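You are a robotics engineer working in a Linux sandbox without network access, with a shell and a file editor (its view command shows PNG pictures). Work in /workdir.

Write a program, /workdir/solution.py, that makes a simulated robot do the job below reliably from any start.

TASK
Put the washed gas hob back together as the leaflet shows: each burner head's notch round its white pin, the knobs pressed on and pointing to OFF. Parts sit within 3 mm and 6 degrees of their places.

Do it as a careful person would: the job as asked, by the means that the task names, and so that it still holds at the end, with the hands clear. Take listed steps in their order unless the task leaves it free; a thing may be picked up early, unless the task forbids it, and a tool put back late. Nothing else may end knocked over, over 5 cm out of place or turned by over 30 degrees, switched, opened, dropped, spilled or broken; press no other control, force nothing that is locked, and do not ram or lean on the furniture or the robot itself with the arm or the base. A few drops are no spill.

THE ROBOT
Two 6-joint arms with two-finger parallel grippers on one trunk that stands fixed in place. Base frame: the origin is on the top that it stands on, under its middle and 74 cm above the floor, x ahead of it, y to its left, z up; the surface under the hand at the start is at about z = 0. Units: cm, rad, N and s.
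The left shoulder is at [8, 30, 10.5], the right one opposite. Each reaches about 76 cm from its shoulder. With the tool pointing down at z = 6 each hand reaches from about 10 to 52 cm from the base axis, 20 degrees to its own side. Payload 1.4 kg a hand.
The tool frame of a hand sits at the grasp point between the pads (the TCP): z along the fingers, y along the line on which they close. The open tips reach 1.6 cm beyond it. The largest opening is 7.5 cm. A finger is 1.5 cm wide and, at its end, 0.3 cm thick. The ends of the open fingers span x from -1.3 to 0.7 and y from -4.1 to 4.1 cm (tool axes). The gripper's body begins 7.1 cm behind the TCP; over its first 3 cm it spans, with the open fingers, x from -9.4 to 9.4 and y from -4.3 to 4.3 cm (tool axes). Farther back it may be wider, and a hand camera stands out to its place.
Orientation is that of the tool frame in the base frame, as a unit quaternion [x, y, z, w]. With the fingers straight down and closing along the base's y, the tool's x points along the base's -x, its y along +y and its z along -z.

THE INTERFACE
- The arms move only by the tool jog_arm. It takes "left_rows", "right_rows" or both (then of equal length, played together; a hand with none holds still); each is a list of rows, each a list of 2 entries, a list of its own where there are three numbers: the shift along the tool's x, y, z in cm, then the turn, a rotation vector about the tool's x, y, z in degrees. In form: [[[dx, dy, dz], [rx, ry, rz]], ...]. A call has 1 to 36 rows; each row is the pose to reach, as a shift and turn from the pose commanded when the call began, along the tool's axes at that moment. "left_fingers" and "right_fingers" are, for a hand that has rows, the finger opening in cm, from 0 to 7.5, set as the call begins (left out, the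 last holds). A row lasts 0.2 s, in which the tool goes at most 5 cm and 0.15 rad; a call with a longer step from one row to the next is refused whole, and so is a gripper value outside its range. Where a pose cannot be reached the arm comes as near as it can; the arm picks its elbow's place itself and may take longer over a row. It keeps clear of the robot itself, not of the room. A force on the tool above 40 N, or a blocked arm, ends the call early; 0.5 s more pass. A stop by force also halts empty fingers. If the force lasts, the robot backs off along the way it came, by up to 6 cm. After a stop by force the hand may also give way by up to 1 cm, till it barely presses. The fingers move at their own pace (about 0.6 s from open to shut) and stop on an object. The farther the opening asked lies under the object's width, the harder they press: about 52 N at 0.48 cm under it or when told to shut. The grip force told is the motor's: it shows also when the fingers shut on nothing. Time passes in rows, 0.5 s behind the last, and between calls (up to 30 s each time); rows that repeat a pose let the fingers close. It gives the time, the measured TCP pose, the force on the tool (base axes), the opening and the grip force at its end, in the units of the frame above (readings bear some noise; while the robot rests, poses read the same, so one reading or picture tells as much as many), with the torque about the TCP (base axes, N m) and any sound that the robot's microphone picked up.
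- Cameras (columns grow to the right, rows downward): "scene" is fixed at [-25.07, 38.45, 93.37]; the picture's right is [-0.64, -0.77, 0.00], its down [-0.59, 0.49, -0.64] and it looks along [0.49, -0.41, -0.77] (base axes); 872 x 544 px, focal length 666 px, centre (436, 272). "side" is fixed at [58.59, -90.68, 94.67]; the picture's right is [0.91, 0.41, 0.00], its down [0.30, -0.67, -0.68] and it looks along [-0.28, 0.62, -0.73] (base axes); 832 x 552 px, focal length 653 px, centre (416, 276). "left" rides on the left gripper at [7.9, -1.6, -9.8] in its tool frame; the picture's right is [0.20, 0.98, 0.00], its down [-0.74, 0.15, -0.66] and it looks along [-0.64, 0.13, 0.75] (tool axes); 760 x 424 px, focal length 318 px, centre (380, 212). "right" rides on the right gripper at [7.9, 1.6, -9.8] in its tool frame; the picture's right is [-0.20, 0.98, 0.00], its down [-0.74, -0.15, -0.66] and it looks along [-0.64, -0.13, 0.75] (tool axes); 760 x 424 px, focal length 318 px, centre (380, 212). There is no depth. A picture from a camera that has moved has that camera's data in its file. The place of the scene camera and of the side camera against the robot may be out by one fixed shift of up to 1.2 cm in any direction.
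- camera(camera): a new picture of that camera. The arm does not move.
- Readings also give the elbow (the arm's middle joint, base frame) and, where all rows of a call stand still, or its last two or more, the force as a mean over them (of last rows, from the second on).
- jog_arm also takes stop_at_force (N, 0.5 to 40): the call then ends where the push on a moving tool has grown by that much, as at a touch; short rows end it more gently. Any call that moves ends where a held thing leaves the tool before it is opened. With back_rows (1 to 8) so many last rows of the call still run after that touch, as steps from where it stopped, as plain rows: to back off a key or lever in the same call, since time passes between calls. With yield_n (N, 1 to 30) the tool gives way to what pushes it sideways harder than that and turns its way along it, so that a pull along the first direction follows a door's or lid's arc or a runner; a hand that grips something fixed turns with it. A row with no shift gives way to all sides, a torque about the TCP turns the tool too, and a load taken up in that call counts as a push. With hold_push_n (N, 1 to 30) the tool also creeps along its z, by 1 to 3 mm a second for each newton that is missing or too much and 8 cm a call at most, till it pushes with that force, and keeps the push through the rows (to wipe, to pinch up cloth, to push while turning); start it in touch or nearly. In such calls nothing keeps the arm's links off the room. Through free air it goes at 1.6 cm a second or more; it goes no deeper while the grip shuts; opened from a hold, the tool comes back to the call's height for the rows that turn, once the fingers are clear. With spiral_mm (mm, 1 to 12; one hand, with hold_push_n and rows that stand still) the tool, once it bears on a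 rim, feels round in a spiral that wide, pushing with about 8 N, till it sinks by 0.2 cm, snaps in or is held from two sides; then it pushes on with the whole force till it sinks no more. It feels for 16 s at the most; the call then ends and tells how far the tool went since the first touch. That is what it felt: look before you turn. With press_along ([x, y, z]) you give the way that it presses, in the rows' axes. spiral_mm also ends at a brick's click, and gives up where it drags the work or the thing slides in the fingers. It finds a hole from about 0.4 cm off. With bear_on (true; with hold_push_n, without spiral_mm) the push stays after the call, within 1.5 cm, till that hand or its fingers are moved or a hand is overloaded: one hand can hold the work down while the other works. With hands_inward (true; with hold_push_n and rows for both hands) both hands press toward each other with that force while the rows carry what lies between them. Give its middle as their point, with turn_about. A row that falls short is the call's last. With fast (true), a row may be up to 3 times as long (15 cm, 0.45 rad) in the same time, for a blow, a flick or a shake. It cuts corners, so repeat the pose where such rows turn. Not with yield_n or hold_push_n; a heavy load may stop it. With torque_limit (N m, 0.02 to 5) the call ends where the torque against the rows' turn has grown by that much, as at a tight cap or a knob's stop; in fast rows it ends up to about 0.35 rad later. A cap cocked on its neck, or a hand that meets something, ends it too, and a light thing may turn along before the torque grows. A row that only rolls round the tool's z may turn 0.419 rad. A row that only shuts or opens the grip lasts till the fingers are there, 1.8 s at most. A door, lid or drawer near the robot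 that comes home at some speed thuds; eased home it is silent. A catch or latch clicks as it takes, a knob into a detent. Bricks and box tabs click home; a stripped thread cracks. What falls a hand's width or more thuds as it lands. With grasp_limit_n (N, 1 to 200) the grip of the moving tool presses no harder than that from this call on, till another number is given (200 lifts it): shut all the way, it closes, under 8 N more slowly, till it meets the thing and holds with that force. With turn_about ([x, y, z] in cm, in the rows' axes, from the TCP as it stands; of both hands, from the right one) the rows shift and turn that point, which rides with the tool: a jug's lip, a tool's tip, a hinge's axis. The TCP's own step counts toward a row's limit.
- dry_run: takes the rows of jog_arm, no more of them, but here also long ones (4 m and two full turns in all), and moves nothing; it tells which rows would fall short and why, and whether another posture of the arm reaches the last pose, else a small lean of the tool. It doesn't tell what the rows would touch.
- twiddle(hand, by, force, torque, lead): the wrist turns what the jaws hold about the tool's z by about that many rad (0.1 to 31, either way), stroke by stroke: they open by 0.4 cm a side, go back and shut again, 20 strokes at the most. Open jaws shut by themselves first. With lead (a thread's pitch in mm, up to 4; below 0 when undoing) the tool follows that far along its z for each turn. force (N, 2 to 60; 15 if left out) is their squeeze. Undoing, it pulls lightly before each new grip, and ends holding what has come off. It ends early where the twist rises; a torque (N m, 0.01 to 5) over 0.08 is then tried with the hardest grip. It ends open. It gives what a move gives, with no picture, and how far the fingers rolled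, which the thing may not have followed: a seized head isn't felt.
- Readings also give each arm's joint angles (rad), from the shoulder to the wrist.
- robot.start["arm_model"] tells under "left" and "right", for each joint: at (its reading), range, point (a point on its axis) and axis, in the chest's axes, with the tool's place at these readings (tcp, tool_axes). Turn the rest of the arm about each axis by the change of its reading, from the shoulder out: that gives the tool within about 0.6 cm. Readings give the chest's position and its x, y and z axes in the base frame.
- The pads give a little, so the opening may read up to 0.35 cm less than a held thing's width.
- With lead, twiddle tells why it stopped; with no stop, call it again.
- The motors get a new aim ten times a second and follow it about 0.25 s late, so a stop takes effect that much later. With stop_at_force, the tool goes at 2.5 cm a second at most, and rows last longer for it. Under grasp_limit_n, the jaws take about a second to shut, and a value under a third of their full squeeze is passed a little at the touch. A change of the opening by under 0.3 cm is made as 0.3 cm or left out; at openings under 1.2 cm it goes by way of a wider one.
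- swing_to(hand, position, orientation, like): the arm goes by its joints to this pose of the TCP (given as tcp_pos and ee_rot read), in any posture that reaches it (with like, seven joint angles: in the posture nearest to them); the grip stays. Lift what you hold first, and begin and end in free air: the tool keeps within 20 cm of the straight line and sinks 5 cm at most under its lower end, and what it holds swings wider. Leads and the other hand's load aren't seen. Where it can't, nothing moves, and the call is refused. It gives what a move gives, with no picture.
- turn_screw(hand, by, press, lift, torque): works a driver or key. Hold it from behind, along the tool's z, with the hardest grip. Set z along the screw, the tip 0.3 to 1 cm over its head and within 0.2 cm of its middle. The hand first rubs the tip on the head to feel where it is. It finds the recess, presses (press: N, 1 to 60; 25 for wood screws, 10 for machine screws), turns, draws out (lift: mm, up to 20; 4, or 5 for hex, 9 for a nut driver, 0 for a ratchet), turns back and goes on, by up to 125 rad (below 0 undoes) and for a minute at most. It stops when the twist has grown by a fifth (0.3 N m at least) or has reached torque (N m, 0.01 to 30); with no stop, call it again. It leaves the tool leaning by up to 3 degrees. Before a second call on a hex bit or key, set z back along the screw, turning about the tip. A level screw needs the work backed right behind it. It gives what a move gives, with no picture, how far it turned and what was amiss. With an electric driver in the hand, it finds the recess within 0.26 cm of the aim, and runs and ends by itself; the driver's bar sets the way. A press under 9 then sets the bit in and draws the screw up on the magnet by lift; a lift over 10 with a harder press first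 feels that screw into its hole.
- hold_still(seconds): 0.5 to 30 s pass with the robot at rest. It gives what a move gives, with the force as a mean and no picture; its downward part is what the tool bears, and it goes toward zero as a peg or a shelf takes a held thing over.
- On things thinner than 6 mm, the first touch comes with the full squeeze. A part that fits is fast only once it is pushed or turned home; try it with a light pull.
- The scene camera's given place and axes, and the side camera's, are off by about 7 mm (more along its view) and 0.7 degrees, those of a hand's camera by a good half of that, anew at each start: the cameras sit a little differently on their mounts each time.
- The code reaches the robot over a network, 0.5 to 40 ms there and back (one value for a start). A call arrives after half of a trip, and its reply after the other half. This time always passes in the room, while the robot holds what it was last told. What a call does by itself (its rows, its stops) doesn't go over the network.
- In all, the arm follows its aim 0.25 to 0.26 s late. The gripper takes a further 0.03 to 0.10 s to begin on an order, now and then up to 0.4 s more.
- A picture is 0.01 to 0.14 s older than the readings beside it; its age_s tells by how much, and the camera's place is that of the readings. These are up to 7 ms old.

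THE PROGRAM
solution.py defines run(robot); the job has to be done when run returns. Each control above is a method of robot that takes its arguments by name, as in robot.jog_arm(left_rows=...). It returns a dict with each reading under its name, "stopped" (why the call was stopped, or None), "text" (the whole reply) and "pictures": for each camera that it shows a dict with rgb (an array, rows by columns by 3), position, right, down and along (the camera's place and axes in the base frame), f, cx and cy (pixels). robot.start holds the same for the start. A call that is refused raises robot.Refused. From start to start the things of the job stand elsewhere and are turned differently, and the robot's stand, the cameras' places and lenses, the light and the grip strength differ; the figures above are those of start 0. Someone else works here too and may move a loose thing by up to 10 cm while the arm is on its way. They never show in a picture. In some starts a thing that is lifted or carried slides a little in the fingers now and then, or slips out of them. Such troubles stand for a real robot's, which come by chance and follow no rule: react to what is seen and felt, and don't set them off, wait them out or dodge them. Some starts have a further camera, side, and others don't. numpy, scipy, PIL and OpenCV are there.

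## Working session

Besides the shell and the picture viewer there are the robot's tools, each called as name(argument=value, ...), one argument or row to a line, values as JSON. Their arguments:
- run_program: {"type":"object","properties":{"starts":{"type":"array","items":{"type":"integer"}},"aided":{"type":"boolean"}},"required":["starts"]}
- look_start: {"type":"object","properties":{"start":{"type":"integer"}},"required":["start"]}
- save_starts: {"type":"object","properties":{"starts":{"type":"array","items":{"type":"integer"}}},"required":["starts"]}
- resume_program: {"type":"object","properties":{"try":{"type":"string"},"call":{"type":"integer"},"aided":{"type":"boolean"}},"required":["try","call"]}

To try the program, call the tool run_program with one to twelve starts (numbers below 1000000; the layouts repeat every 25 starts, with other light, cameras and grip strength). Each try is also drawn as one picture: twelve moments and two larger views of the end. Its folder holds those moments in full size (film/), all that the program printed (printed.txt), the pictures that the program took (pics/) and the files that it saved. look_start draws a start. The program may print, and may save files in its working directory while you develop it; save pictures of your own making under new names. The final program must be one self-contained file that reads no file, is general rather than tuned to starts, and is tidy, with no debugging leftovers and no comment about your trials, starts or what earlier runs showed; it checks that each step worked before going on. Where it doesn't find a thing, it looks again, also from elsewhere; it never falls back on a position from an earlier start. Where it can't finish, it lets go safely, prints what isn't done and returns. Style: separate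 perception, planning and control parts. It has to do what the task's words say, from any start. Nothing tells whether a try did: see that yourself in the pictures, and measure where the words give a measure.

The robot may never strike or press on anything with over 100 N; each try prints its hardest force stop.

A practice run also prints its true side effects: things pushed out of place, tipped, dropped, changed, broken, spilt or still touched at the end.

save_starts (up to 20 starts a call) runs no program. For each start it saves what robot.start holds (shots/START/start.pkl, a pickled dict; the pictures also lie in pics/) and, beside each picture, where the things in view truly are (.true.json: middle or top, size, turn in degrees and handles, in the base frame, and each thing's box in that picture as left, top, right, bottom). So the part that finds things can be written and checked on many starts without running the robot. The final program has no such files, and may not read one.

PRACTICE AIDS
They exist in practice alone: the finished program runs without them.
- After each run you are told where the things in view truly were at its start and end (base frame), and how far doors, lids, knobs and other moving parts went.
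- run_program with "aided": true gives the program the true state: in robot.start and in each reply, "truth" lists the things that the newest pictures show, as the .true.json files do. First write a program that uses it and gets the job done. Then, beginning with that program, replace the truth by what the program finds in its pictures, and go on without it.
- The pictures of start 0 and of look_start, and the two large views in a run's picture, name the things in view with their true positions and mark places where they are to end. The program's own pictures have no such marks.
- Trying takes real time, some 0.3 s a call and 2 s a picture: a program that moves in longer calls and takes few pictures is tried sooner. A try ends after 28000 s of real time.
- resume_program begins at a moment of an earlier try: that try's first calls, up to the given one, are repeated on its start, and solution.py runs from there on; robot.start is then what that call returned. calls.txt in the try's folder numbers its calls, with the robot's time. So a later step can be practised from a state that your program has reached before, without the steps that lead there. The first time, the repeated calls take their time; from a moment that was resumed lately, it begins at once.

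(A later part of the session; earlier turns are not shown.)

```bash
cd /workdir/dev; cat p8_control.py; cat p2_models.py
```

```text
# ======================================================================================
# Control: one arm with soft joints
# ======================================================================================


class Mishap(Exception):
    """Something went otherwise than planned; the step can be tried again."""


class Shortfall(Mishap):
    """The arm came only near to where it was sent."""


class Hand:
    """Drives one arm by its joints.

    The joints are springs: to bear a load or to press, they are sent beyond the posture that they are to keep.
    Friction makes them stop some millimetres short. In fine moves the command therefore swings by DITHER, which
    keeps the joints loose and hardly moves the fingers. What they then still miss by is learned as their bias.
    """

    DITHER = np.array([13, -30, 24, -17, -12, 18]) / 1000
    STEP, TURN, FADE = 4.5, 0.145, 14

    def __init__(self, robot, side):
        self.robot, self.side, self.nominal = robot, side, Arm(robot.start, side)
        self.heard = ""
        self.note(robot.start)
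        self.told_mount = inv(self.nominal.tool(self.q)) @ View(robot.start["pictures"][side]).told
        self.mount, self.bias = self.told_mount, np.zeros(6)
        self.posture, self.aim = None, None
        self.load, self.held, self.hold = None, None, None

    def note(self, reply):
        """Takes the readings. The tool's place is given more finely than the joints, so it refines them."""
        self.q = self.nominal.joints(reply[self.side + "_joint angles"])
        self.refine(pose(reply[self.side + "_tcp_pos"], self.nominal.tool(self.q)[:3, :3]))
        self.opening = reply[self.side + "_gripper_width"]
        self.heard += str(reply.get("heard", ""))
        return reply

    def refine(self, tool):
        q = self.nominal.solve(tool)[0]
        if np.abs(q - self.q).max() < 0.03:
            self.q = q

    def picture(self):
        picture = self.robot.camera(camera=self.side)["pictures"][self.side]
        self.refine(View(picture).told @ inv(self.told_mount))
        return picture

    def aims(self, postures, push=0.0):
        """The commands that keep the joints at these postures while the load is borne, or pushed down on its seat."""
        aims = postures + self.bias
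        if self.load:
            aims = aims + self.nominal.effort(postures, self.held[:3, 3], self.load.weight - push)
        return np.clip(aims, self.nominal.low + 0.004, self.nominal.high - 0.004)

    def commanded(self):
        """The posture that the arm was last sent to. After a stop, it is sent to the one that it has."""
        if self.aim is None:
            self.posture, self.aim = self.q, self.aims(self.q)
            T = self.nominal.tool(self.aim)
            with contextlib.suppress(self.robot.Refused):
                self.note(self.robot.swing_to(hand=self.side, position=T[:3, 3].tolist(),
                                              orientation=Rotation.from_matrix(T[:3, :3]).as_quat().tolist(),
                                              like=self.nominal.reading(self.aim).tolist()))
        return self.posture

    def _strides(self, postures):
        """How many rows each step between the postures takes at full speed."""
        T = self.nominal.tool(postures)
        turned = Rotation.from_matrix(np.swapaxes(T[:-1, :3, :3], 1, 2) @ T[1:, :3, :3]).magnitude()
        return np.maximum(norm(np.diff(T[:, :3, 3], axis=0)) / self.STEP, turned / self.TURN) + 1e-9

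    def _rows(self, aims):
        """The aims as rows. Their turns go on past a half turn rather than jump."""
        rows, turned = [], np.zeros(3)
        for T in inv(self.nominal.tool(self.aim)) @ self.nominal.tool(aims):
            short = turn_vector(T)
            turned = min(short, short - 2 * np.pi * unit(short), key=lambda way: norm(way - turned))
            rows.append([T[:3, 3].tolist(), np.degrees(turned).tolist()])
        return {self.side + "_rows": rows}

    def play(self, postures, fingers=None, push=0.0):
        """Plays one row for each posture, or more where a step is too long for one."""
        self.commanded()
        aims = np.r_[[self.aim], self.aims(postures, push)]
        strides = self._strides(aims)
        aims = np.concatenate([np.linspace(a, b, int(n) + 2)[1:] for a, b, n in zip(aims, aims[1:], strides)])
        orders = {} if fingers is None else {self.side + "_fingers": float(fingers)}
        for chunk in np.array_split(aims, -(-len(aims) // (36 if strides.sum() < 20 else 21))):
            try:
                reply = self.note(self.robot.jog_arm(**self._rows(chunk), **orders))
            except self.robot.Refused as refusal:
                reply = {"stopped": refusal}
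            if reply["stopped"]:
                self.aim = None
                raise Mishap(f"the {self.side} arm was stopped ({reply['stopped']})")
            if "out of reach" in reply["text"]:
                self.aim = None
                raise Shortfall(f"the {self.side} arm falls short")
            self.aim, orders = chunk[-1], {}
        self.posture = postures[-1]

    def follow(self, postures, speed=0.92, fingers=None):
        """Moves through the postures in straight joint moves, easing in and out."""
        legs = zip([self.commanded(), *postures], postures)
        fine = np.concatenate([np.linspace(a, b, int(np.abs(b - a).max() / 0.02) + 2) for a, b in legs])
        way = np.r_[0, np.cumsum(self._strides(fine))] / speed
        count = int(np.ceil(way[-1])) + (2 if way[-1] > 0.7 else 0)
        steps = np.minimum(1, np.minimum(np.arange(count) + 1, count - np.arange(count)) / 3 + 0.17)
        marks = np.cumsum(steps) / steps.sum() * way[-1]
        self.play(np.stack([np.interp(marks, way, column) for column in fine.T], 1), fingers)

    def allows(self, postures):
        """Asks the robot whether it would let the arm take these postures, one after the other."""
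        try:
            return "fall short" not in self.robot.dry_run(**self._rows(self.aims(postures)))["text"]
        except self.robot.Refused:
            return True

    def can_follow(self, postures):
        legs = zip([self.commanded(), *postures], postures)
        return self.allows(np.concatenate([np.linspace(a, b, 1 + 24 // len(postures))[1:] for a, b in legs]))

    def line(self, arm, goals, step):
        """Postures that take the tool from goal to goal in straight lines."""
        tools = []
        for T, goal in zip([arm.tool(self.commanded()), *goals], goals):
            way = twist(inv(T) @ goal)
            count = int(max(norm(way[:3]) / step, norm(way[3:]) / 0.04)) + 1
            tools += [T @ from_twist(way * (k + 1) / count) for k in range(count)]
        postures, stretch = arm.solve(np.array(tools))
        if stretch.min() < 0.05 or arm.room(postures).min() < -0.01:
            raise Mishap(f"the {self.side} arm can't reach there")
        return postures

    def shake(self, postures, push=0.0):
        """Plays the postures with as much dither as there is room for. It fades out at the last of them."""
        self.commanded()
        index = np.minimum(np.arange(len(postures) + self.FADE), len(postures) - 1)
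        swing = np.r_[0.6, np.ones(len(postures) - 1), np.linspace(1, 0, self.FADE)] * (-1) ** np.arange(len(index))
        samples = postures[np.linspace(0, len(postures) - 1, 6).astype(int), None]
        for dither in np.outer((1, 0.6, 0.3), self.DITHER):
            if self.allows((samples + [dither, -dither]).reshape(-1, 6)):
                break
        self.play(postures[index] + swing[:, None] * dither, push=np.broadcast_to(push, len(postures))[index])

    def glide(self, arm, *goals):
        """Moves the tool slowly and exactly through goals in free air."""
        postures = self.line(arm, goals, 0.35)
        self.shake(postures)
        self.bias = np.clip(self.bias + 0.6 * (postures[-1] - self.q), -0.025, 0.025)

    def bear_down(self, arm, goals, touch):
        """Takes the load through goals. Under the height `touch` it pushes lightly, and at the end it lets its weight rest."""
        postures = self.line(arm, goals, 0.14)
        heights = (arm.tool(postures) @ self.held)[:, 2, 3]
        push = 1.3 * np.clip((touch + 0.3 - heights) / 0.4, 0, 1)
        rest = np.linspace(1.3, self.load.weight + 1, 3 + int(self.load.weight))
        self.shake(np.r_[postures, [postures[-1]] * len(rest)], np.r_[push, rest])

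    def press(self, force):
        """Pushes the load straight down with this force, or pulls it up, and eases off again. Returns what was heard."""
        push, self.heard = force * np.r_[np.linspace(0.1, 1, 10), [1] * 4, np.linspace(0.9, 0, 8)], ""
        try:
            self.play(np.array([self.commanded()] * len(push)), push=push)
        except Shortfall:
            if "snap" not in self.heard:
                raise
        return self.heard

    def is_holding(self):
        return self.opening > 0.4 * self.hold.width

    def grip(self, opening):
        self.play(np.array([self.commanded()] * 2), opening)
# ======================================================================================
# What the things look like
# ======================================================================================
# The hob's frame lies in the middle of its top, x towards the back (where OFF is), y to the left.
# A part's frame lies under its middle; x is a head's notch, a knob's mark or a support's prong.

HOB_TOP = 5.0
HOB_HALF = (12.35, 18.85)
BURNERS = {"large": (3.59, 9.5), "small": (3.59, -9.5)}
SPINDLES = [(-8.715, 6.0), (-8.715, -6.0)]
DOTS = [(x + dx, y + dy, r) for x, y in SPINDLES for dx, dy, r in ((0.21, 2.87, 0.42), (-2.135, 1.93, 0.236))]
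TABLE_FRONT, TABLE_SIDE, WALL_AT = -39.0, 57.0, 35.6
FLANGE, FLANGE_TOP = 3.05, 0.44
CUP_TOP = 2.33
RING_TOP = 1.79
SPINDLE_TOP = 1.4
HEAD_BOTTOM, HEAD_TOP = 1.17, 2.57
CAP_BOTTOM, CAP_RIM, CAP_SEAT = 0.645, 1.31, 3.07
KNOB_BASE, KNOB_TOP = 1.28, 2.91
FINGER_TIP = 1.27
FINGER_LEVELS = [(FINGER_TIP, -0.52, 0.66, 0, 0.26), (-1.425, -2.62, 0.68, 0, 0.745), (-5.3, -6.49, 0.7, 0.36, 2.353)]


def hob_shape():
    shape, (hx, hy), z = Shape(), HOB_HALF, -0.16
    shape.solids.append(Block.box((-hx, hx), (-hy, hy), (-HOB_TOP, z)))
    for s in (1, -1):
        shape.line((s * hx, 0.5 - hy, z), (s * hx, hy - 0.5, z), 36, tag="rounded")
        shape.line((0.5 - hx, s * hy, z), (hx - 0.5, s * hy, z), 24, tag="rounded")
    for at, outer, inner, pin in ((BURNERS["large"], 1.944, 1.43, 2.48), (BURNERS["small"], 1.345, 0.827, 1.88)):
        pin = (at[0] - pin, at[1])
        shape.solids += [Tube(FLANGE, 0, FLANGE_TOP, at=at), Tube(outer, 0, CUP_TOP, inner, at), Tube(0.246, 0, 2.9, at=pin)]
        shape.circle(FLANGE, 0, 36, at, tag="flange")
        shape.circle(FLANGE, FLANGE_TOP, 36, at, tag="flange")
        shape.circle(outer, CUP_TOP, 28, at, tag="cup")
        shape.circle(inner, CUP_TOP, 28, at, bright=1, tag="cup")
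        shape.limb(outer, FLANGE_TOP, CUP_TOP, 5, at, tag="cup")
        shape.limb(0.246, FLANGE_TOP, 2.8, 6, pin, tag="pin")
    for at in SPINDLES:
        shape.solids.append(Tube(0.29, 0, SPINDLE_TOP - 0.12, at=at))
        shape.limb(0.29, 0.1, SPINDLE_TOP - 0.2, 7, at, 1, "spindle")
        shape.circle(0.29, 0, 8, at, 1, "spindle")
    for x, y, radius in DOTS:
        shape.circle(radius, 0.01, 14, (x, y), 1, "dot")
    return shape


def ring_shape():
    shape = Shape(dark=True)
    shape.solids += [Tube(5.82, 0, RING_TOP, 5.56), Tube(5.92, 0, 0.05, 3.16), Tube(5.7, 0, 0.28, 3.16)]
    shape.circle(5.92, 0, 64)
    shape.circle(3.16, 0, 56)
    shape.circle(3.16, 0.28, 56)
    shape.circle(5.82, RING_TOP, 64, tag="rim")
    shape.circle(5.56, RING_TOP, 96, bright=1, tag="lip")
    shape.circle(5.465, 0.28, 48, bright=-1, tag="floor")
    shape.limb(5.874, 0.2, 1.6, 3)
    return shape


def support_shape():
    shape = Shape(dark=True)
    inner, outer, hoop, post, end, tip, half, under, top = 6.085, 6.9, 1.1, 6.185, 6.86, 2.02, 0.38, 4.985, 6.07
    shape.solids.append(Tube(outer, 0.03, hoop, inner))
    for radius in (inner, outer):
        for z in (0.03, hoop):
            shape.circle(radius, z, 56)
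    for k in range(4):
        T = flat(0, 0, 0, k * np.pi / 2)
        shape.solids += [Block.box((tip, end), (-half, half), (under, top), T),
                         Block.box((post, end), (-half, half), (0.03, top), T)]
        for y in (-half, half):
            for a, b, count in (((tip, top), (end, top), 7), ((tip, under), (post, under), 6), ((tip, under), (tip, top), 1),
                                ((end, hoop), (end, top), 6), ((post, hoop), (post, under), 6)):
                shape.line((a[0], y, a[1]), (b[0], y, b[1]), count, tag="prong", T=T)
        for x, z in ((tip, under), (tip, top), (end, top)):
            shape.line((x, -half, z), (x, half, z), 1, tag="prong", T=T)
    return shape


def knob_shape():
    shape = Shape(dark=True)
    length, half, ridge, mark = 1.615, 0.565, 2.79, (0.174, 1.469, 0.164)
    shape.solids += [Tube(1.79, 0, 0.2), Tube(1.69, 0, KNOB_BASE),
                     Block.box((-length, length), (-half, half), (KNOB_BASE, ridge))]
    shape.circle(1.79, 0, 40)
    shape.circle(1.69, KNOB_BASE, 40)
    shape.limb(1.71, 0.1, KNOB_BASE, 4)
    for s in (1, -1):
        shape.line((0.2 - length, s * half, ridge), (length - 0.2, s * half, ridge), 10, tag="bar")
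        shape.line((s * length, 0.15 - half, ridge), (s * length, half - 0.15, ridge), 3, tag="bar")
        for y in (0.445, -0.445):
            shape.line((s * 1.635, y, 1.9), (s * 1.635, y, ridge), 4, tag="bar")
        shape.line((mark[0], s * mark[2], KNOB_TOP), (mark[1], s * mark[2], KNOB_TOP), 6, (0, -s, 0), "mark")
        shape.line((mark[s < 0], -mark[2], KNOB_TOP), (mark[s < 0], mark[2], KNOB_TOP), 2, (s, 0, 0), "mark")
    return shape


def cap_shape(radius, spigot):
    shape = Shape(dark=True)
    shape.solids.append(Tube(radius, CAP_BOTTOM, CAP_RIM))
    shape.spigot(spigot, CAP_BOTTOM)
    shape.circle(radius, CAP_BOTTOM, 56, tag="skirt")
    shape.circle(radius, CAP_RIM, 56, tag="rim")
    shape.limb(radius, CAP_BOTTOM, CAP_RIM, 2)
    return shape


def head_shape(radius, recess, spigot, notch, first_slot):
    shape, floor = Shape(), 1.66
    shape.slots = np.linspace(first_slot, 2 * np.pi - first_slot, 19)
    shape.solids += [Tube(radius, HEAD_BOTTOM, HEAD_TOP, recess), Tube(radius, HEAD_BOTTOM, floor)]
    shape.spigot(spigot, HEAD_BOTTOM)
    shape.circle(radius, HEAD_BOTTOM, 40, gap=notch)
    shape.limb(radius, HEAD_BOTTOM, HEAD_TOP, 4)
    shape.circle(recess, HEAD_TOP, 28, tag="recess")
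    shape.circle(0.487, 1.8, 14, bright=1, tag="dot")
    for a in (shape.slots[1:] + shape.slots[:-1]) / 2:
        shape.line((radius, -0.15, HEAD_TOP), (radius, 0.15, HEAD_TOP), 2, T=flat(0, 0, 0, a))
    for s in (1, -1):
        for a in shape.slots:
            T = flat(0, 0, 0, a)
            shape.line((radius - 0.3, s * 0.08, HEAD_TOP), (radius - 0.05, s * 0.08, HEAD_TOP), 1, (0, s, 0), "slot", T)
            shape.line((radius, s * 0.08, HEAD_TOP - 0.55), (radius, s * 0.08, HEAD_TOP - 0.2), 1, (0, s, 0), "slot", T)
        shape.line((radius - 0.85, 0, HEAD_TOP), (radius - 0.05, 0, HEAD_TOP), 4, tag="notch", T=flat(0, 0, 0, s * notch))
    shape.line((radius - 0.9, -0.3, HEAD_TOP), (radius - 0.9, 0.3, HEAD_TOP), 4, tag="notch")
    return shape


def finger_shape(sign):
    """One finger of a shut gripper, in the tool's frame."""
    shape = Shape(dark=True)
    levels = [np.array([(x, sign * y, z) for x in (back, front) for y in (inner, outer)])
              for z, back, front, inner, outer in FINGER_LEVELS]
    for lower, upper in zip(levels, levels[1:]):
        shape.solids.append(Block(np.r_[lower, upper]))
        for a, b in zip(lower, upper):
            shape.line(a, b, 12)
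    for i, j in ((0, 1), (2, 3), (0, 2), (1, 3)):
        shape.line(levels[0][i], levels[0][j], 2)
    shape.solids.append(Block.box((-8, 0.85), (sign * 0.2, sign * 2.5), (-9, -5.2)))
    return shape


class Kind:
    """A kind of thing. `period` is the turn after which it is the same again (0 if it is round).

    `circles` are what it is first spotted by: (radius, z of the near half, z of the far half, bright side).
    `face` is a circle (radius, z) on its top, where its colour is read.
    `topples` are the tilts, in degrees, at which it may come to lie after a fall.
    """

    def __init__(self, name, shape, height, period, weight, circles, face, topples=()):
        self.name, self.family, self.shape, self.weight = name, name.split()[-1], shape, weight
        self.radius, self.height, self.period, self.circles, self.face = circles[0][0], height, period, circles, face
        self.topples, self.waist = topples, np.mean(circles[0][1:3]) * UP

    def lying(self, R):
        """The pose in which it is turned by R and touches the ground, with its waist above the origin."""
        return pose((*-(R @ self.waist)[:2], -(self.shape.samples[:, :3] @ R[2]).min()), R)


def head_kind(size, weight, radius, recess, *details):
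    return Kind(size + " burner head", head_shape(radius, recess, *details), HEAD_TOP, 2 * np.pi, weight,
                [(radius, HEAD_BOTTOM, HEAD_TOP, 1), (recess, HEAD_TOP, HEAD_TOP, 1)], (recess + 0.4, HEAD_TOP), (37, 90, 180))


def cap_kind(size, weight, radius, spigot):
    return Kind(size + " burner cap", cap_shape(radius, spigot), 1.5, 0, weight,
                [(radius, CAP_BOTTOM - 0.2, CAP_RIM, 1)], (radius - 0.6, CAP_RIM), (90, 180))


FINGERS = {sign: finger_shape(sign) for sign in (1, -1)}
PALM = Shape([Block.box((-9, 0.8), (-6.5, 6.5), (-12, -6.5))])
MAST = Shape([Tube(5.0, 0, 5), Rod((0, 0, 5), (-1, 0, 10), 3.6), Rod((-1, 0, 8), (-16, 0, 57), 2.2),
              Rod((-16, 0, 57), (-15, 0, 70), 2.4), Rod((-13, -4, 69), (-13, 4, 69), 4.8)])
SLOPES = [Block([(x, y, z) for y in ends for x, z in ((12.5, -5), (36, -5), (36, 22), (29, 22))])
          for ends in ((-150, 150), (-31, 29), (64, 150), (-150, -63))]
BACKDROP = Shape(SLOPES[:1])
STANDS = Shape([*SLOPES[1:], Block.box((-17, 36), (80, 150), (-5, 15))])  # the leaflets and the next table's tall things
WALL = Shape([Block.box((WALL_AT, 60), (-150, 150), (-5, 90)), Block.box((WALL_AT - 2.3, 60), (-150, 150), (9, 13))])
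HOB = Kind("hob", hob_shape(), CUP_TOP, 2 * np.pi, 0, [(FLANGE, 0, FLANGE_TOP, 1)], (2.5, FLANGE_TOP))
RING = Kind("spill ring", ring_shape(), RING_TOP, 0, 1.1, [(5.9, 0, 1.7, 1), (3.16, 0.28, 0, -1)], (4.5, 0.28))
SUPPORT = Kind("pan support", support_shape(), 6.15, np.pi / 2, 4.7, [(6.9, 0, 1.1, 1), (6.1, 1.1, 0, -1)], (6.5, 0.6))
KNOB = Kind("knob", knob_shape(), KNOB_TOP, 2 * np.pi, 0.2, [(1.75, 0, KNOB_BASE, 1)], (1.2, KNOB_BASE), (92, 127, 180))
HEADS = {"large": head_kind("large", 1.2, 2.9, 1.638, 1.35, rad(11.9), rad(28.9)),
         "small": head_kind("small", 0.7, 2.3, 1.035, 0.75, rad(17.25), rad(33.7))}
CAPS = {"large": cap_kind("large", 1.6, 2.9, 1.5), "small": cap_kind("small", 0.9, 2.3, 0.9)}
CAP_PLACES = {CAPS[size]: flat(*at, CAP_SEAT) for size, at in BURNERS.items()}
ROUND_TAGS = ("outline", "rim", "skirt", "lip", "floor", "recess", "dot", "spigot")
TURNED_TAGS = ("prong", "bar", "mark", "slot", "notch")
TOPPLED = rad(25)
KINDS = [RING, *HEADS.values(), *CAPS.values(), SUPPORT, KNOB]
```

```bash
cd /workdir/dev; cat p6_scene.py; sed -n 1,110p p3_fit.py
```

```text
class HandView(View):
    """A picture of a hand's camera, which is placed by the arm's joints."""

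    def __init__(self, picture, hand):
        super().__init__(picture)
        self.owner, self.wobble = hand.side, np.r_[[0.1] * 3, [rad(0.3)] * 3]
        self.arm, self.q, self.mount, self.opening = hand.nominal, hand.q, hand.mount, hand.opening

    def place(self, errors):
        return self.arm.erring(errors).tool(self.q) @ self.mount

    def fingers(self, mount):
        return [(shape, inv(mount) @ pose((0, sign * self.opening / 2, 0))) for sign, shape in FINGERS.items()]


def fit_mount(views):
    """Where a hand's camera truly sits in the tool's frame, from the outlines of the fingers; None if they don't show."""
    told = views[0].mount

    def target(view, k):
        return Target(view.pinned(told), view.fingers(told)[k][0], lambda x: view.fingers(told @ from_twist(x))[k][1])

    targets = [target(view, k) for view in views for k in (0, 1)]
    for each in targets:
        each.view.blockers = []
    fits = [Fit(targets, [0.4] * 3 + [rad(0.3)] * 3, (*start, 0, 0, 0, 0), (10, 6, 3, 2, 2))
            for start in itertools.product((-0.4, 0, 0.4), repeat=2)]
    best = max(fits, key=lambda fit: fit.score)
    return told @ from_twist(best.x) if best.score > 0.6 else None


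def measure(view, kind, expected, across, angle, hiding=()):
    """Fits a part that is about at `expected` in the camera's frame, give or take these spreads.

    Its surroundings hide the same pieces of it wherever the fit takes it, so that it gains nothing by sinking.
    """
    pinned, hiding = view.pinned(inv(expected)), [(shape, inv(expected) @ T) for shape, T in hiding]
    turned = np.diff(kind.shape.slots[:2]) * (0, 1, -1) if kind.family == "head" else [0]
    parts = [Thing(Estimate(), kind).guess(flat(0, 0, 0, yaw), across, angle, across, angle) for yaw in turned]
    return max((Sighting(pinned, part, around=[(shape, inv(part.pose) @ T) for shape, T in hiding]) for part in parts),
               key=Sighting.merit)


def measure_seated(view, kind, expected, hiding):
    """Fits a part that should sit in its seat. It takes clear signs to find that it doesn't."""
    snug, free = (measure(view, kind, expected, across, angle, hiding) for across, angle in ((0.08, rad(1.2)), (0.4, rad(6))))
    return free if free.outdoes(snug) else snug


def plausible(sighting, least=0.66):
    """Whether what was fitted looks like that kind of part, in outline and in colour."""
    kind, tone = sighting.thing.kind, sighting.tone()
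    sharp, upright = sighting.resolution >= SHARP, tilt_of(sighting.pose) < TOPPLED
    if kind.family == "head":
        low, high = 0.42 if upright and not sharp else 0.28, 1.5
    else:
        low, high = 0, 0.85 if sharp or kind is RING else 0.55
    unmarked = kind is KNOB and upright and sighting.agreement("mark") < 0.3
    mirroring = kind.family == "cap" and sharp and not upright
    score = min(sighting.score, sighting.support() + (0.15 if mirroring else 0.03)) if sighting.thing.astray else sighting.score
    return (score > least and sighting.shown > 0.4 and low < tone.mean() < high and tone.max() < 1.4 * tone.min()
            and not unmarked)


class Scene:
    """All that is known of the table: the hob, the parts that lie about and the parts that are in place."""

    def __init__(self):
        self.estimate, self.hands = Estimate(), {}
        self.hob, self.loose, self.placed, self.views = None, [], [], []
        self.doubts, self.fallen = [], set()

    def add_hand(self, hand):
        self.hands[hand.side] = hand
        self.estimate.enter(hand.side, Arm.USUAL_ERRORS, Arm.ERROR_SPREADS)

    def arm(self, hand):
        return hand.nominal.erring(self.estimate.of(hand.side))

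    def camera(self, view):
        return view.place(self.estimate.of(view.owner))

    def view(self, name, picture):
        if name in self.hands:
            view = HandView(picture, self.hands[name])
            view.blockers = view.fingers(view.mount) + [(PALM, inv(view.mount))]
        else:
            view = View(picture)
            view.owner = name
            if not len(self.estimate.index(name)):
                self.estimate.enter(name, np.zeros(6), [0.9, 0.9, 1.1] + [rad(0.6)] * 3)
        world = inv(self.camera(view))
        view.blockers += [(MAST, world)]
        view.blockers += [(self.arm(hand).body(hand.q, whole=side != name), world) for side, hand in self.hands.items()]
        return view

    def keep(self, view):
        """Keeps a view, to tell later where the table is bare."""
        view.layers.clear()
        self.views = self.views[-24:] + [view]

    def assembly(self):
        """The shapes of the hob and of what is in place on it, with their poses."""
        return [(shape, self.hob.pose @ T) for shape, T in [(HOB.shape, np.eye(4)), *self.placed]] if self.hob else []

    def things(self, without=None, doubtful=True):
        """The shapes on the table with their poses."""
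        things = [(part.shape, part.pose) for part in self.loose if part is not without and (doubtful or not part.doubtful)]
        return things + ([] if without is self.hob else self.assembly())

    def hiding(self, view, without=None):
        """What may hide something in a view, with poses in the camera's frame."""
        world, hand = inv(self.camera(view)), self.hands.get(view.owner)
        things = [(shape, world @ T) for shape, T in self.things(without, doubtful=False)]
        if hand and hand.load and without is not hand:
            things.append((hand.load.shape, inv(view.mount) @ hand.held))
        return things

    def find_hob(self, view):
        for T in Plan(view, self.camera(view), 0.4).hobs():
            hob = Thing(self.estimate, HOB).guess(T, 3.0, rad(4))
            sighting = Sighting(view, hob, start=None if view.owner in self.hands else T)
            if sighting.score > 0.68 and sighting.shown > 0.4 and sighting.agreement("cup") > 0.6:
                sighting.accept()
                self.hob = hob
                return
            self.estimate.forget(hob)

    def sight_hob(self, view, hiding=()):
        """Finds the hob in a view, learning from it how that camera errs. None if it doesn't show well."""
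        sighting = Sighting(view, self.hob, self.placed, hiding=self.hiding(view, self.hob) + list(hiding))
        least, count = (0.45, 25) if sighting.doubt < 0.5 else (0.58, 36)
        if sighting.score < max(least, count / (sighting.fit.count + 1)) or sighting.surprise > 7:
            return None
        sighting.accept()
        return sighting

    def on_table(self, points):
        """Which of these points are where a loose part can lie: on the table, but not under the hob or the leaflet."""
        x, y, _ = apply(inv(self.hob.pose), points).T
        beside_hob = (x < -HOB_HALF[0] - 1) | (np.abs(y) > HOB_HALF[1] + 1)
        return beside_hob & (x > TABLE_FRONT) & (x < WALL_AT - 1) & (np.abs(y) < TABLE_SIDE + 10)

    def search(self, view, kinds):
        """Looks for parts of these kinds all over the table in a view, and adds them to the loose ones."""
        camera = self.camera(view)
        plan, hiding = Plan(view, camera, 0.25), [(shape, inv(camera) @ T) for shape, T in self.assembly()]
        for kind in kinds if plan.grid.size else ():
            peaks = plan.peaks(plan.circles(kind.circles, kind.shape.dark), 0.55, 40)
            spots = np.array([(*at, kind.height / 2) for _, at in peaks]).reshape(-1, 3)
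            for at in spots[self.on_table(spots) & view.in_sight(apply(inv(camera), spots), hiding)][:5]:
                part = Thing(self.estimate, kind)
                sighting = examine(view, part, flat(*at[:2]), hiding)
                self.estimate.forget(part)
                if plausible(sighting):
                    self._note(part, sighting)

    def search_astray(self, view, kind, near):
        """Looks for a part that may lie anyhow, on the table or on the hob, within two hands' widths of a place."""
        camera, hiding, perch = self.camera(view), self.hiding(view), self.perch(view, kind)
        if perch is not None:
            return self.add(kind, perch, astray=True)
        spots = np.array([(x, y, z) for x in range(-20, 21, 5) for y in range(-20, 21, 5) for z in (0, 5, 7.5)
                          if np.hypot(x, y) < 23]) + (*near[:2], 0)
        outside = (np.abs(apply(inv(self.hob.pose), spots)[:, :2]) - HOB_HALF).max(1)
        usable = np.where(spots[:, 2] > 0, outside < 1, self.on_table(spots) | (np.abs(outside) <= 1))
        usable &= view.in_sight(apply(inv(camera), spots + UP))
        poses = [shifted(T, spot) for spot, askew in zip(spots[usable], outside[usable] < 2 * kind.radius)
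                 for T in fallen_poses(kind, askew)]
        tried = [T[:3, 3] for shape, T in self.things(doubtful=False) if shape is kind.shape] * 4
        fresh = (T for T in likely_poses(view, camera, kind, poses, 3.6) if sum(norm(T[:3, 3] - at) < 2.5 for at in tried) < 4)
        for T in itertools.islice(fresh, 16):
            tried.append(T[:3, 3])
            part = Thing(self.estimate, kind, astray=True)
            sighting = examine(view, part, T, hiding)
            self.estimate.forget(part)
            if plausible(sighting, 0.6) and self.rests(kind, sighting.pose) and self.is_solid(view, sighting):
                self._note(part, sighting, 0.06 * np.exp(-np.square(norm(T[:2, 3] - near[:2]) / 12)))

    def rests(self, kind, T):
        """Whether a part at T would lie on something, within nothing, and no more askew than it can."""
        points = apply(T, kind.shape.samples[:, :3])
        things = self.things(doubtful=False)
        gap = min(shape.distance(place, points).min() for shape, place in things)
        twins = [place for shape, place in things if shape is kind.shape and norm((place - T)[:3, 3]) < 1.5]
        behind = min(shape.distance(self.hob.pose, points).min() for shape in (STANDS, WALL))
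        steady = gap < 1.5 or np.abs(tilt_of(T) - rad([0, *kind.topples])).min() < rad(12)
        return (-1.2 < min(gap, points[:, 2].min()) < 2.2 and behind > -1.5 and steady and not twins
                and apply(inv(self.hob.pose), T[:3, 3])[0] > TABLE_FRONT)

    def is_solid(self, view, sighting):
        """Whether a find has no burner going through it, and hides the known edges that are behind it."""
        kind, agreement = sighting.thing.kind, []
        things = [(shape, inv(self.camera(view)) @ T) for shape, T in self.assembly()]
        *at, z = apply(inv(things[0][1]) @ sighting.seen, kind.waist)
        top = CUP_TOP if kind.family == "head" else CAP_SEAT + CAP_BOTTOM
        if kind.radius < 5 and z < top - 0.1 and norm(np.subtract(list(BURNERS.values()), at)).min() < 2:
            return False
        for shape, seen in things:
            edges = Edges(view, shape, seen, [other for other in things if other[1] is not seen]).measure(2)
            hidden = kind.shape.entry(sighting.seen, np.zeros(3), apply(seen, edges.points), 0.25) < 1.02
            agreement += edges.agreement()[hidden].tolist()
        return sum(agreement) < 0.4 * (len(agreement) + 6)

    def perch(self, view, kind, without=None):
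        """The pose of a cap that is seen to lie on its head, or None. Against the dark ring it is hard to find otherwise."""
        if kind not in CAP_PLACES:
            return None
        expected = inv(self.camera(view)) @ self.hob.pose @ CAP_PLACES[kind]
        if view.f < SHARP * expected[2, 3] or not view.in_sight(expected[None, :3, 3])[0]:
            return None
        sighting = measure_seated(view, kind, expected, self.hiding(view, without))
        if sighting.merit() > 0.5 and sighting.shown > 0.6 and self.is_solid(view, sighting):
            return self.camera(view) @ sighting.seen
        return None

    def _note(self, part, sighting, bonus=0.0):
        """Keeps a find, unless a better one has its place."""
        T = sighting.pose
        part.merit = sighting.score * min(1, sighting.shown / 0.8) ** 0.5 - 0.5 / sighting.resolution + bonus
        part.merit -= 0.06 * sum(kind is part.kind and norm(T[:3, 3] - at) < 4 for kind, at in self.doubts)
        part.astray = part.astray and not part.lies_flat(T)
        rivals = [other for other in self.loose
                  if norm((other.pose - T)[:2, 3]) < 0.7 * (other.kind.radius + part.kind.radius)]
        if all(part.merit > other.merit for other in rivals):
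            for other in rivals:
                self.remove(other)
            self.loose.append(part.near(T, 1.0))

    def add(self, kind, T, astray=False):
        """Notes a part that the robot itself has left at T."""
        part = Thing(self.estimate, kind, astray).near(T, 1.0)
        part.merit = 1.0
        self.loose.append(part)
        return part

    def remove(self, part):
        self.loose.remove(part)
        self.estimate.forget(part)

    def dismiss(self, part):
        """Drops a find that wasn't borne out. The same find counts for less the next time."""
        self.doubts.append((part.kind, part.pose[:3, 3]))
        self.remove(part)

    def parts(self, kind, merit=0.0):
        """The finds of a kind, the surest first, but before them any big one that lies on the hob."""
        return sorted((part for part in self.loose if part.kind is kind and part.merit > merit),
                      key=lambda part: -part.merit - (kind.radius > 5 and part.pose[2, 3] > HOB_TOP - 1))

    def sight_part(self, view, part):
        """Finds a loose part from close by, where it was or near it. None if it isn't there."""
        if part.astray and not part.examined and self.sight_hob(view):
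            perch = self.perch(view, part.kind, part)
            if perch is not None:
                part.guess(perch, 0.1, height=0.1, tilt=rad(1.5)).examined = True
        hiding, before = self.hiding(view, part), part.pose
        sighting = Sighting(view, part, hiding=hiding) if part.examined else None
        if not (sighting and sighting.score > (0.55 if sighting.shown > 0.3 else 0.72) and sighting.surprise < 4.5):
            part.near(before, 1.0)
            sighting = max((Sighting(view, part, hiding=hiding, tags=tags) for tags in (ROUND_TAGS, None)), key=Sighting.merit)
            sighting = examine(view, part, self._likeliest(view, part, sighting.pose, hiding), hiding)
            if part.astray and part.lies_flat(sighting.pose):
                part.astray = False
                sighting = examine(view, part, sighting.pose, hiding)
            least = 0.74 if part.astray and part.kind is KNOB else 0.6
            if not plausible(sighting, least) or part.astray and not self.is_solid(view, sighting):
                part.near(before, 1.0)
                return None
        sighting.accept()
        part.merit = max(part.merit, sighting.score)
        part.examined |= sighting.resolution >= (SHARP if part.kind.radius < 5 else 0.7 * SHARP)
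        return sighting

    def _likeliest(self, view, part, T, hiding):
        """The pose T, unless a part of this kind has had a fall and this one turns out to lie in another way."""
        kind = part.kind
        if kind not in self.fallen or not kind.topples:
            return T
        part.astray, (x, y, z) = True, apply(T, kind.waist)
        poses = [shifted(each, (x, y, z - 1 if z > 4 else 0)) for each in fallen_poses(kind, False)]
        options = [T, poses[0], poses[-1]] + likely_poses(view, self.camera(view), kind, poses[1:-1], 1.5)[:4]
        return max((examine(view, part, option, hiding) for option in options), key=Sighting.merit).pose

    def sight_load(self, view):
        """The pose in the tool's frame of the part that the view's hand holds, or None if it isn't there."""
        hand = self.hands[view.owner]
        expected, hiding = inv(view.mount) @ hand.held, self.hiding(view, hand)
        sighting = measure(view, hand.load, expected, 0.15, rad(2.5), hiding)
        for across, angle, unless in ((0.4, rad(4), 0.65), (0.5, rad(12), 0.52)):
            if sighting.score < unless:
                wider = measure(view, hand.load, expected, across, angle, hiding)
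                sighting = wider if wider.outdoes(sighting) else sighting
        return view.mount @ sighting.seen if sighting.score > 0.38 else None

    def sight_turn(self, view, kind, place):
        """By how much a head under its cap is turned from its place on the hob; None if its slots don't show."""
        hob = self.sight_hob(view)
        if hob is None:
            return None
        world = inv(hob.seen @ place)
        around = [(shape, world @ T) for shape, T in self.hiding(view) if shape is not kind.shape]
        head = Thing(Estimate(), kind).guess(np.eye(4), 0.1, rad(3), 0.05, rad(1))
        best = max((Sighting(view.pinned(world), head, around=around, start=flat(0, 0, 0, rad(yaw))) for yaw in (0, -5, 5)),
                   key=lambda each: each.agreement("slot") - abs(yaw_of(each.pose)))
        return yaw_of(best.pose) if best.agreement("slot") > 0.5 else None

    def is_bare(self, at, radius):
        """Whether one of the views of the table shows it bare all over this circle."""
        grid = np.stack(np.meshgrid(*[np.arange(-radius, radius, 0.4)] * 2, [0.0]), -1)[:, :, 0]
        within = norm(grid) < radius
        for view in self.views:
            points = apply(inv(self.camera(view)), grid + (*at[:2], 0))
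            if view.in_sight(points[within]).mean() > 0.97 and view.f / points[..., 2].max() > 3:
                colours = np.log(view.read(view.pixels(points), view.rgb) + 30)
                detail = cv2.GaussianBlur(colours, (0, 0), 0.8) - cv2.GaussianBlur(colours, (0, 0), 3)
                if np.abs(detail[within]).max() < 0.1 and np.ptp(np.median(colours[within], axis=0)) < 0.35:
                    return True
        return False
# ======================================================================================
# Perception: fitting shapes to pictures
# ======================================================================================

SHARP = 11  # pixels to the cm from which fine details, such as a head's notch and slots, can be told apart


class View:
    """One picture. Poses called `seen` are in its camera's frame (right, down, along)."""

    BORDER = 90

    def __init__(self, picture):
        self.owner, self.wobble = None, np.r_[[0.02] * 3, [rad(0.03)] * 3]
        self.rgb = np.ascontiguousarray(picture["rgb"], np.uint8)
        self.grey = self.rgb[..., 1:3].mean(2, dtype=np.float32)
        self.f = float(picture["f"])
        self.centre = np.array([picture["cx"], picture["cy"]], float) - 0.5
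        axes = np.c_[picture["right"], picture["down"], picture["along"]]
        self.told = pose(picture["position"], Rotation.from_matrix(axes).as_matrix())
        self.size = np.array(self.grey.shape[::-1])
        self.blockers, self.layers = [], {}

    def place(self, errors):
        """The camera's pose, given the errors of its owner."""
        return self.told @ from_twist(errors) if len(errors) else self.told

    def pinned(self, camera):
        """The same view, with its camera's pose taken as known."""
        view = View.__new__(View)
        view.__dict__.update(self.__dict__, owner=None, told=camera, wobble=np.full(6, 1e-4))
        return view

    def pixels(self, points):
        return self.f * points[..., :2] / np.maximum(points[..., 2:], 1e-3) + self.centre

    def rays(self, pixels):
        return np.c_[(pixels - self.centre) / self.f, np.ones(len(pixels))]

    def inside(self, pixels, margin=2):
        return np.all((pixels > margin) & (pixels < self.size - 1 - margin), axis=-1)

    def read(self, pixels, image=None):
        grid = np.asarray(pixels, np.float32).reshape(len(pixels), -1, 2)
        image = self.grey if image is None else image
        values = cv2.remap(image, grid, None, cv2.INTER_LINEAR, borderMode=cv2.BORDER_REPLICATE)
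        return values.reshape(pixels.shape[:-1] + image.shape[2:]).astype(np.float32)

    def layer(self, sector):
        """Where edges lie that get brighter towards one of 16 directions; from 16 on, of either sign. It has a border."""
        if sector not in self.layers:
            smooth, level = cv2.GaussianBlur(self.grey, (0, 0), 1.0), cv2.blur(self.grey, (9, 9)) + 30
            gx, gy = (cv2.Sobel(smooth, cv2.CV_32F, *d, ksize=3) / (4 * level) for d in ((1, 0), (0, 1)))
            size = np.hypot(gx, gy) + 1e-6
            facing = (gx * np.cos(sector * np.pi / 8) + gy * np.sin(sector * np.pi / 8)) / size
            layer = (np.abs(facing) if sector >= 16 else np.maximum(facing, 0)) ** 8 * np.minimum(size / 0.12, 1)
            layer = cv2.dilate(layer.astype(np.float32), cv2.getStructuringElement(cv2.MORPH_ELLIPSE, (5, 5)))
            self.layers[sector] = np.pad((255 * cv2.GaussianBlur(layer, (0, 0), 1.25)).astype(np.uint8), self.BORDER)
        return self.layers[sector]

    def in_sight(self, points, others=()):
        """Which of these points are in the picture and hidden by nothing that is known."""
        clear = (points[:, 2] > 1) & self.inside(self.pixels(points))
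        for shape, seen in list(self.blockers) + list(others):
            if clear.any():
                clear[clear] = shape.entry(seen, np.zeros(3), points[clear]) > 0.999
        return clear


class Edges:
    """The edge samples of a shape that a view should show.

    Of a dark shape only the outline counts, and from close by its "rim", "spigot" and an inner wall's "lip" and "floor".
    From close by, a "rounded" edge counts only as an outline, and a "skirt" may be brighter than its own shadow.
    """

    def __init__(self, view, shape, seen, others=(), tags=None):
        rows = shape.edges(inv(seen)[:3, 3])
        index = np.arange(len(rows))
        if tags is not None:
            index = index[np.isin(rows[:, 9], shape.numbers(tags))]
        points = apply(seen, rows[index, :3])
        index = index[shape.entry(seen, np.zeros(3), points) > 0.999]
        self.view, self.shape = view, shape
        self._take(rows, index, seen)
        if len(index):
            covered = [np.isfinite(shape.entry(seen, np.zeros(3), view.rays(self.at + s * self.normal), 0.0))
                       for s in (-2.0, 2.0)]
            outward = covered[0].astype(int) - covered[1]
            sharp = view.f >= SHARP * apply(seen, self.points)[:, 2]
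            if shape.dark:
                sign = np.where(self.sign == 0, outward, self.sign)
                bright = sign * self.turned * ~(sharp & self.tagged("skirt"))
                rows[index, 6:9] = bright[:, None] * np.cross(rows[index, 3:6], self.sight)
                facing = (unit(self.points[:, :2]) * self.sight[:, :2]).sum(1)
                wall = sharp & (facing > 0.1) & ((facing < 0.55) | self.tagged("floor"))
                index = index[np.where(self.tagged("lip", "floor"), wall, (sign != 0) | sharp & self.tagged("rim", "spigot"))]
            else:
                index = index[(outward != 0) | ~(sharp & self.tagged("rounded"))]
            self._take(rows, index, seen)
        self.total = len(index)
        points = apply(seen, self.points)
        clear = view.in_sight(points, others)
        for s in (-2.5, 2.5):
            beside = view.rays(self.at + s * self.normal) * points[:, 2:]
            clear &= view.in_sight(beside, others)
        self._take(rows, index[clear], seen)

    def _take(self, rows, index, seen):
        self.index, self.points, self.tag = index, rows[index, :3], rows[index, 9].astype(int)
```

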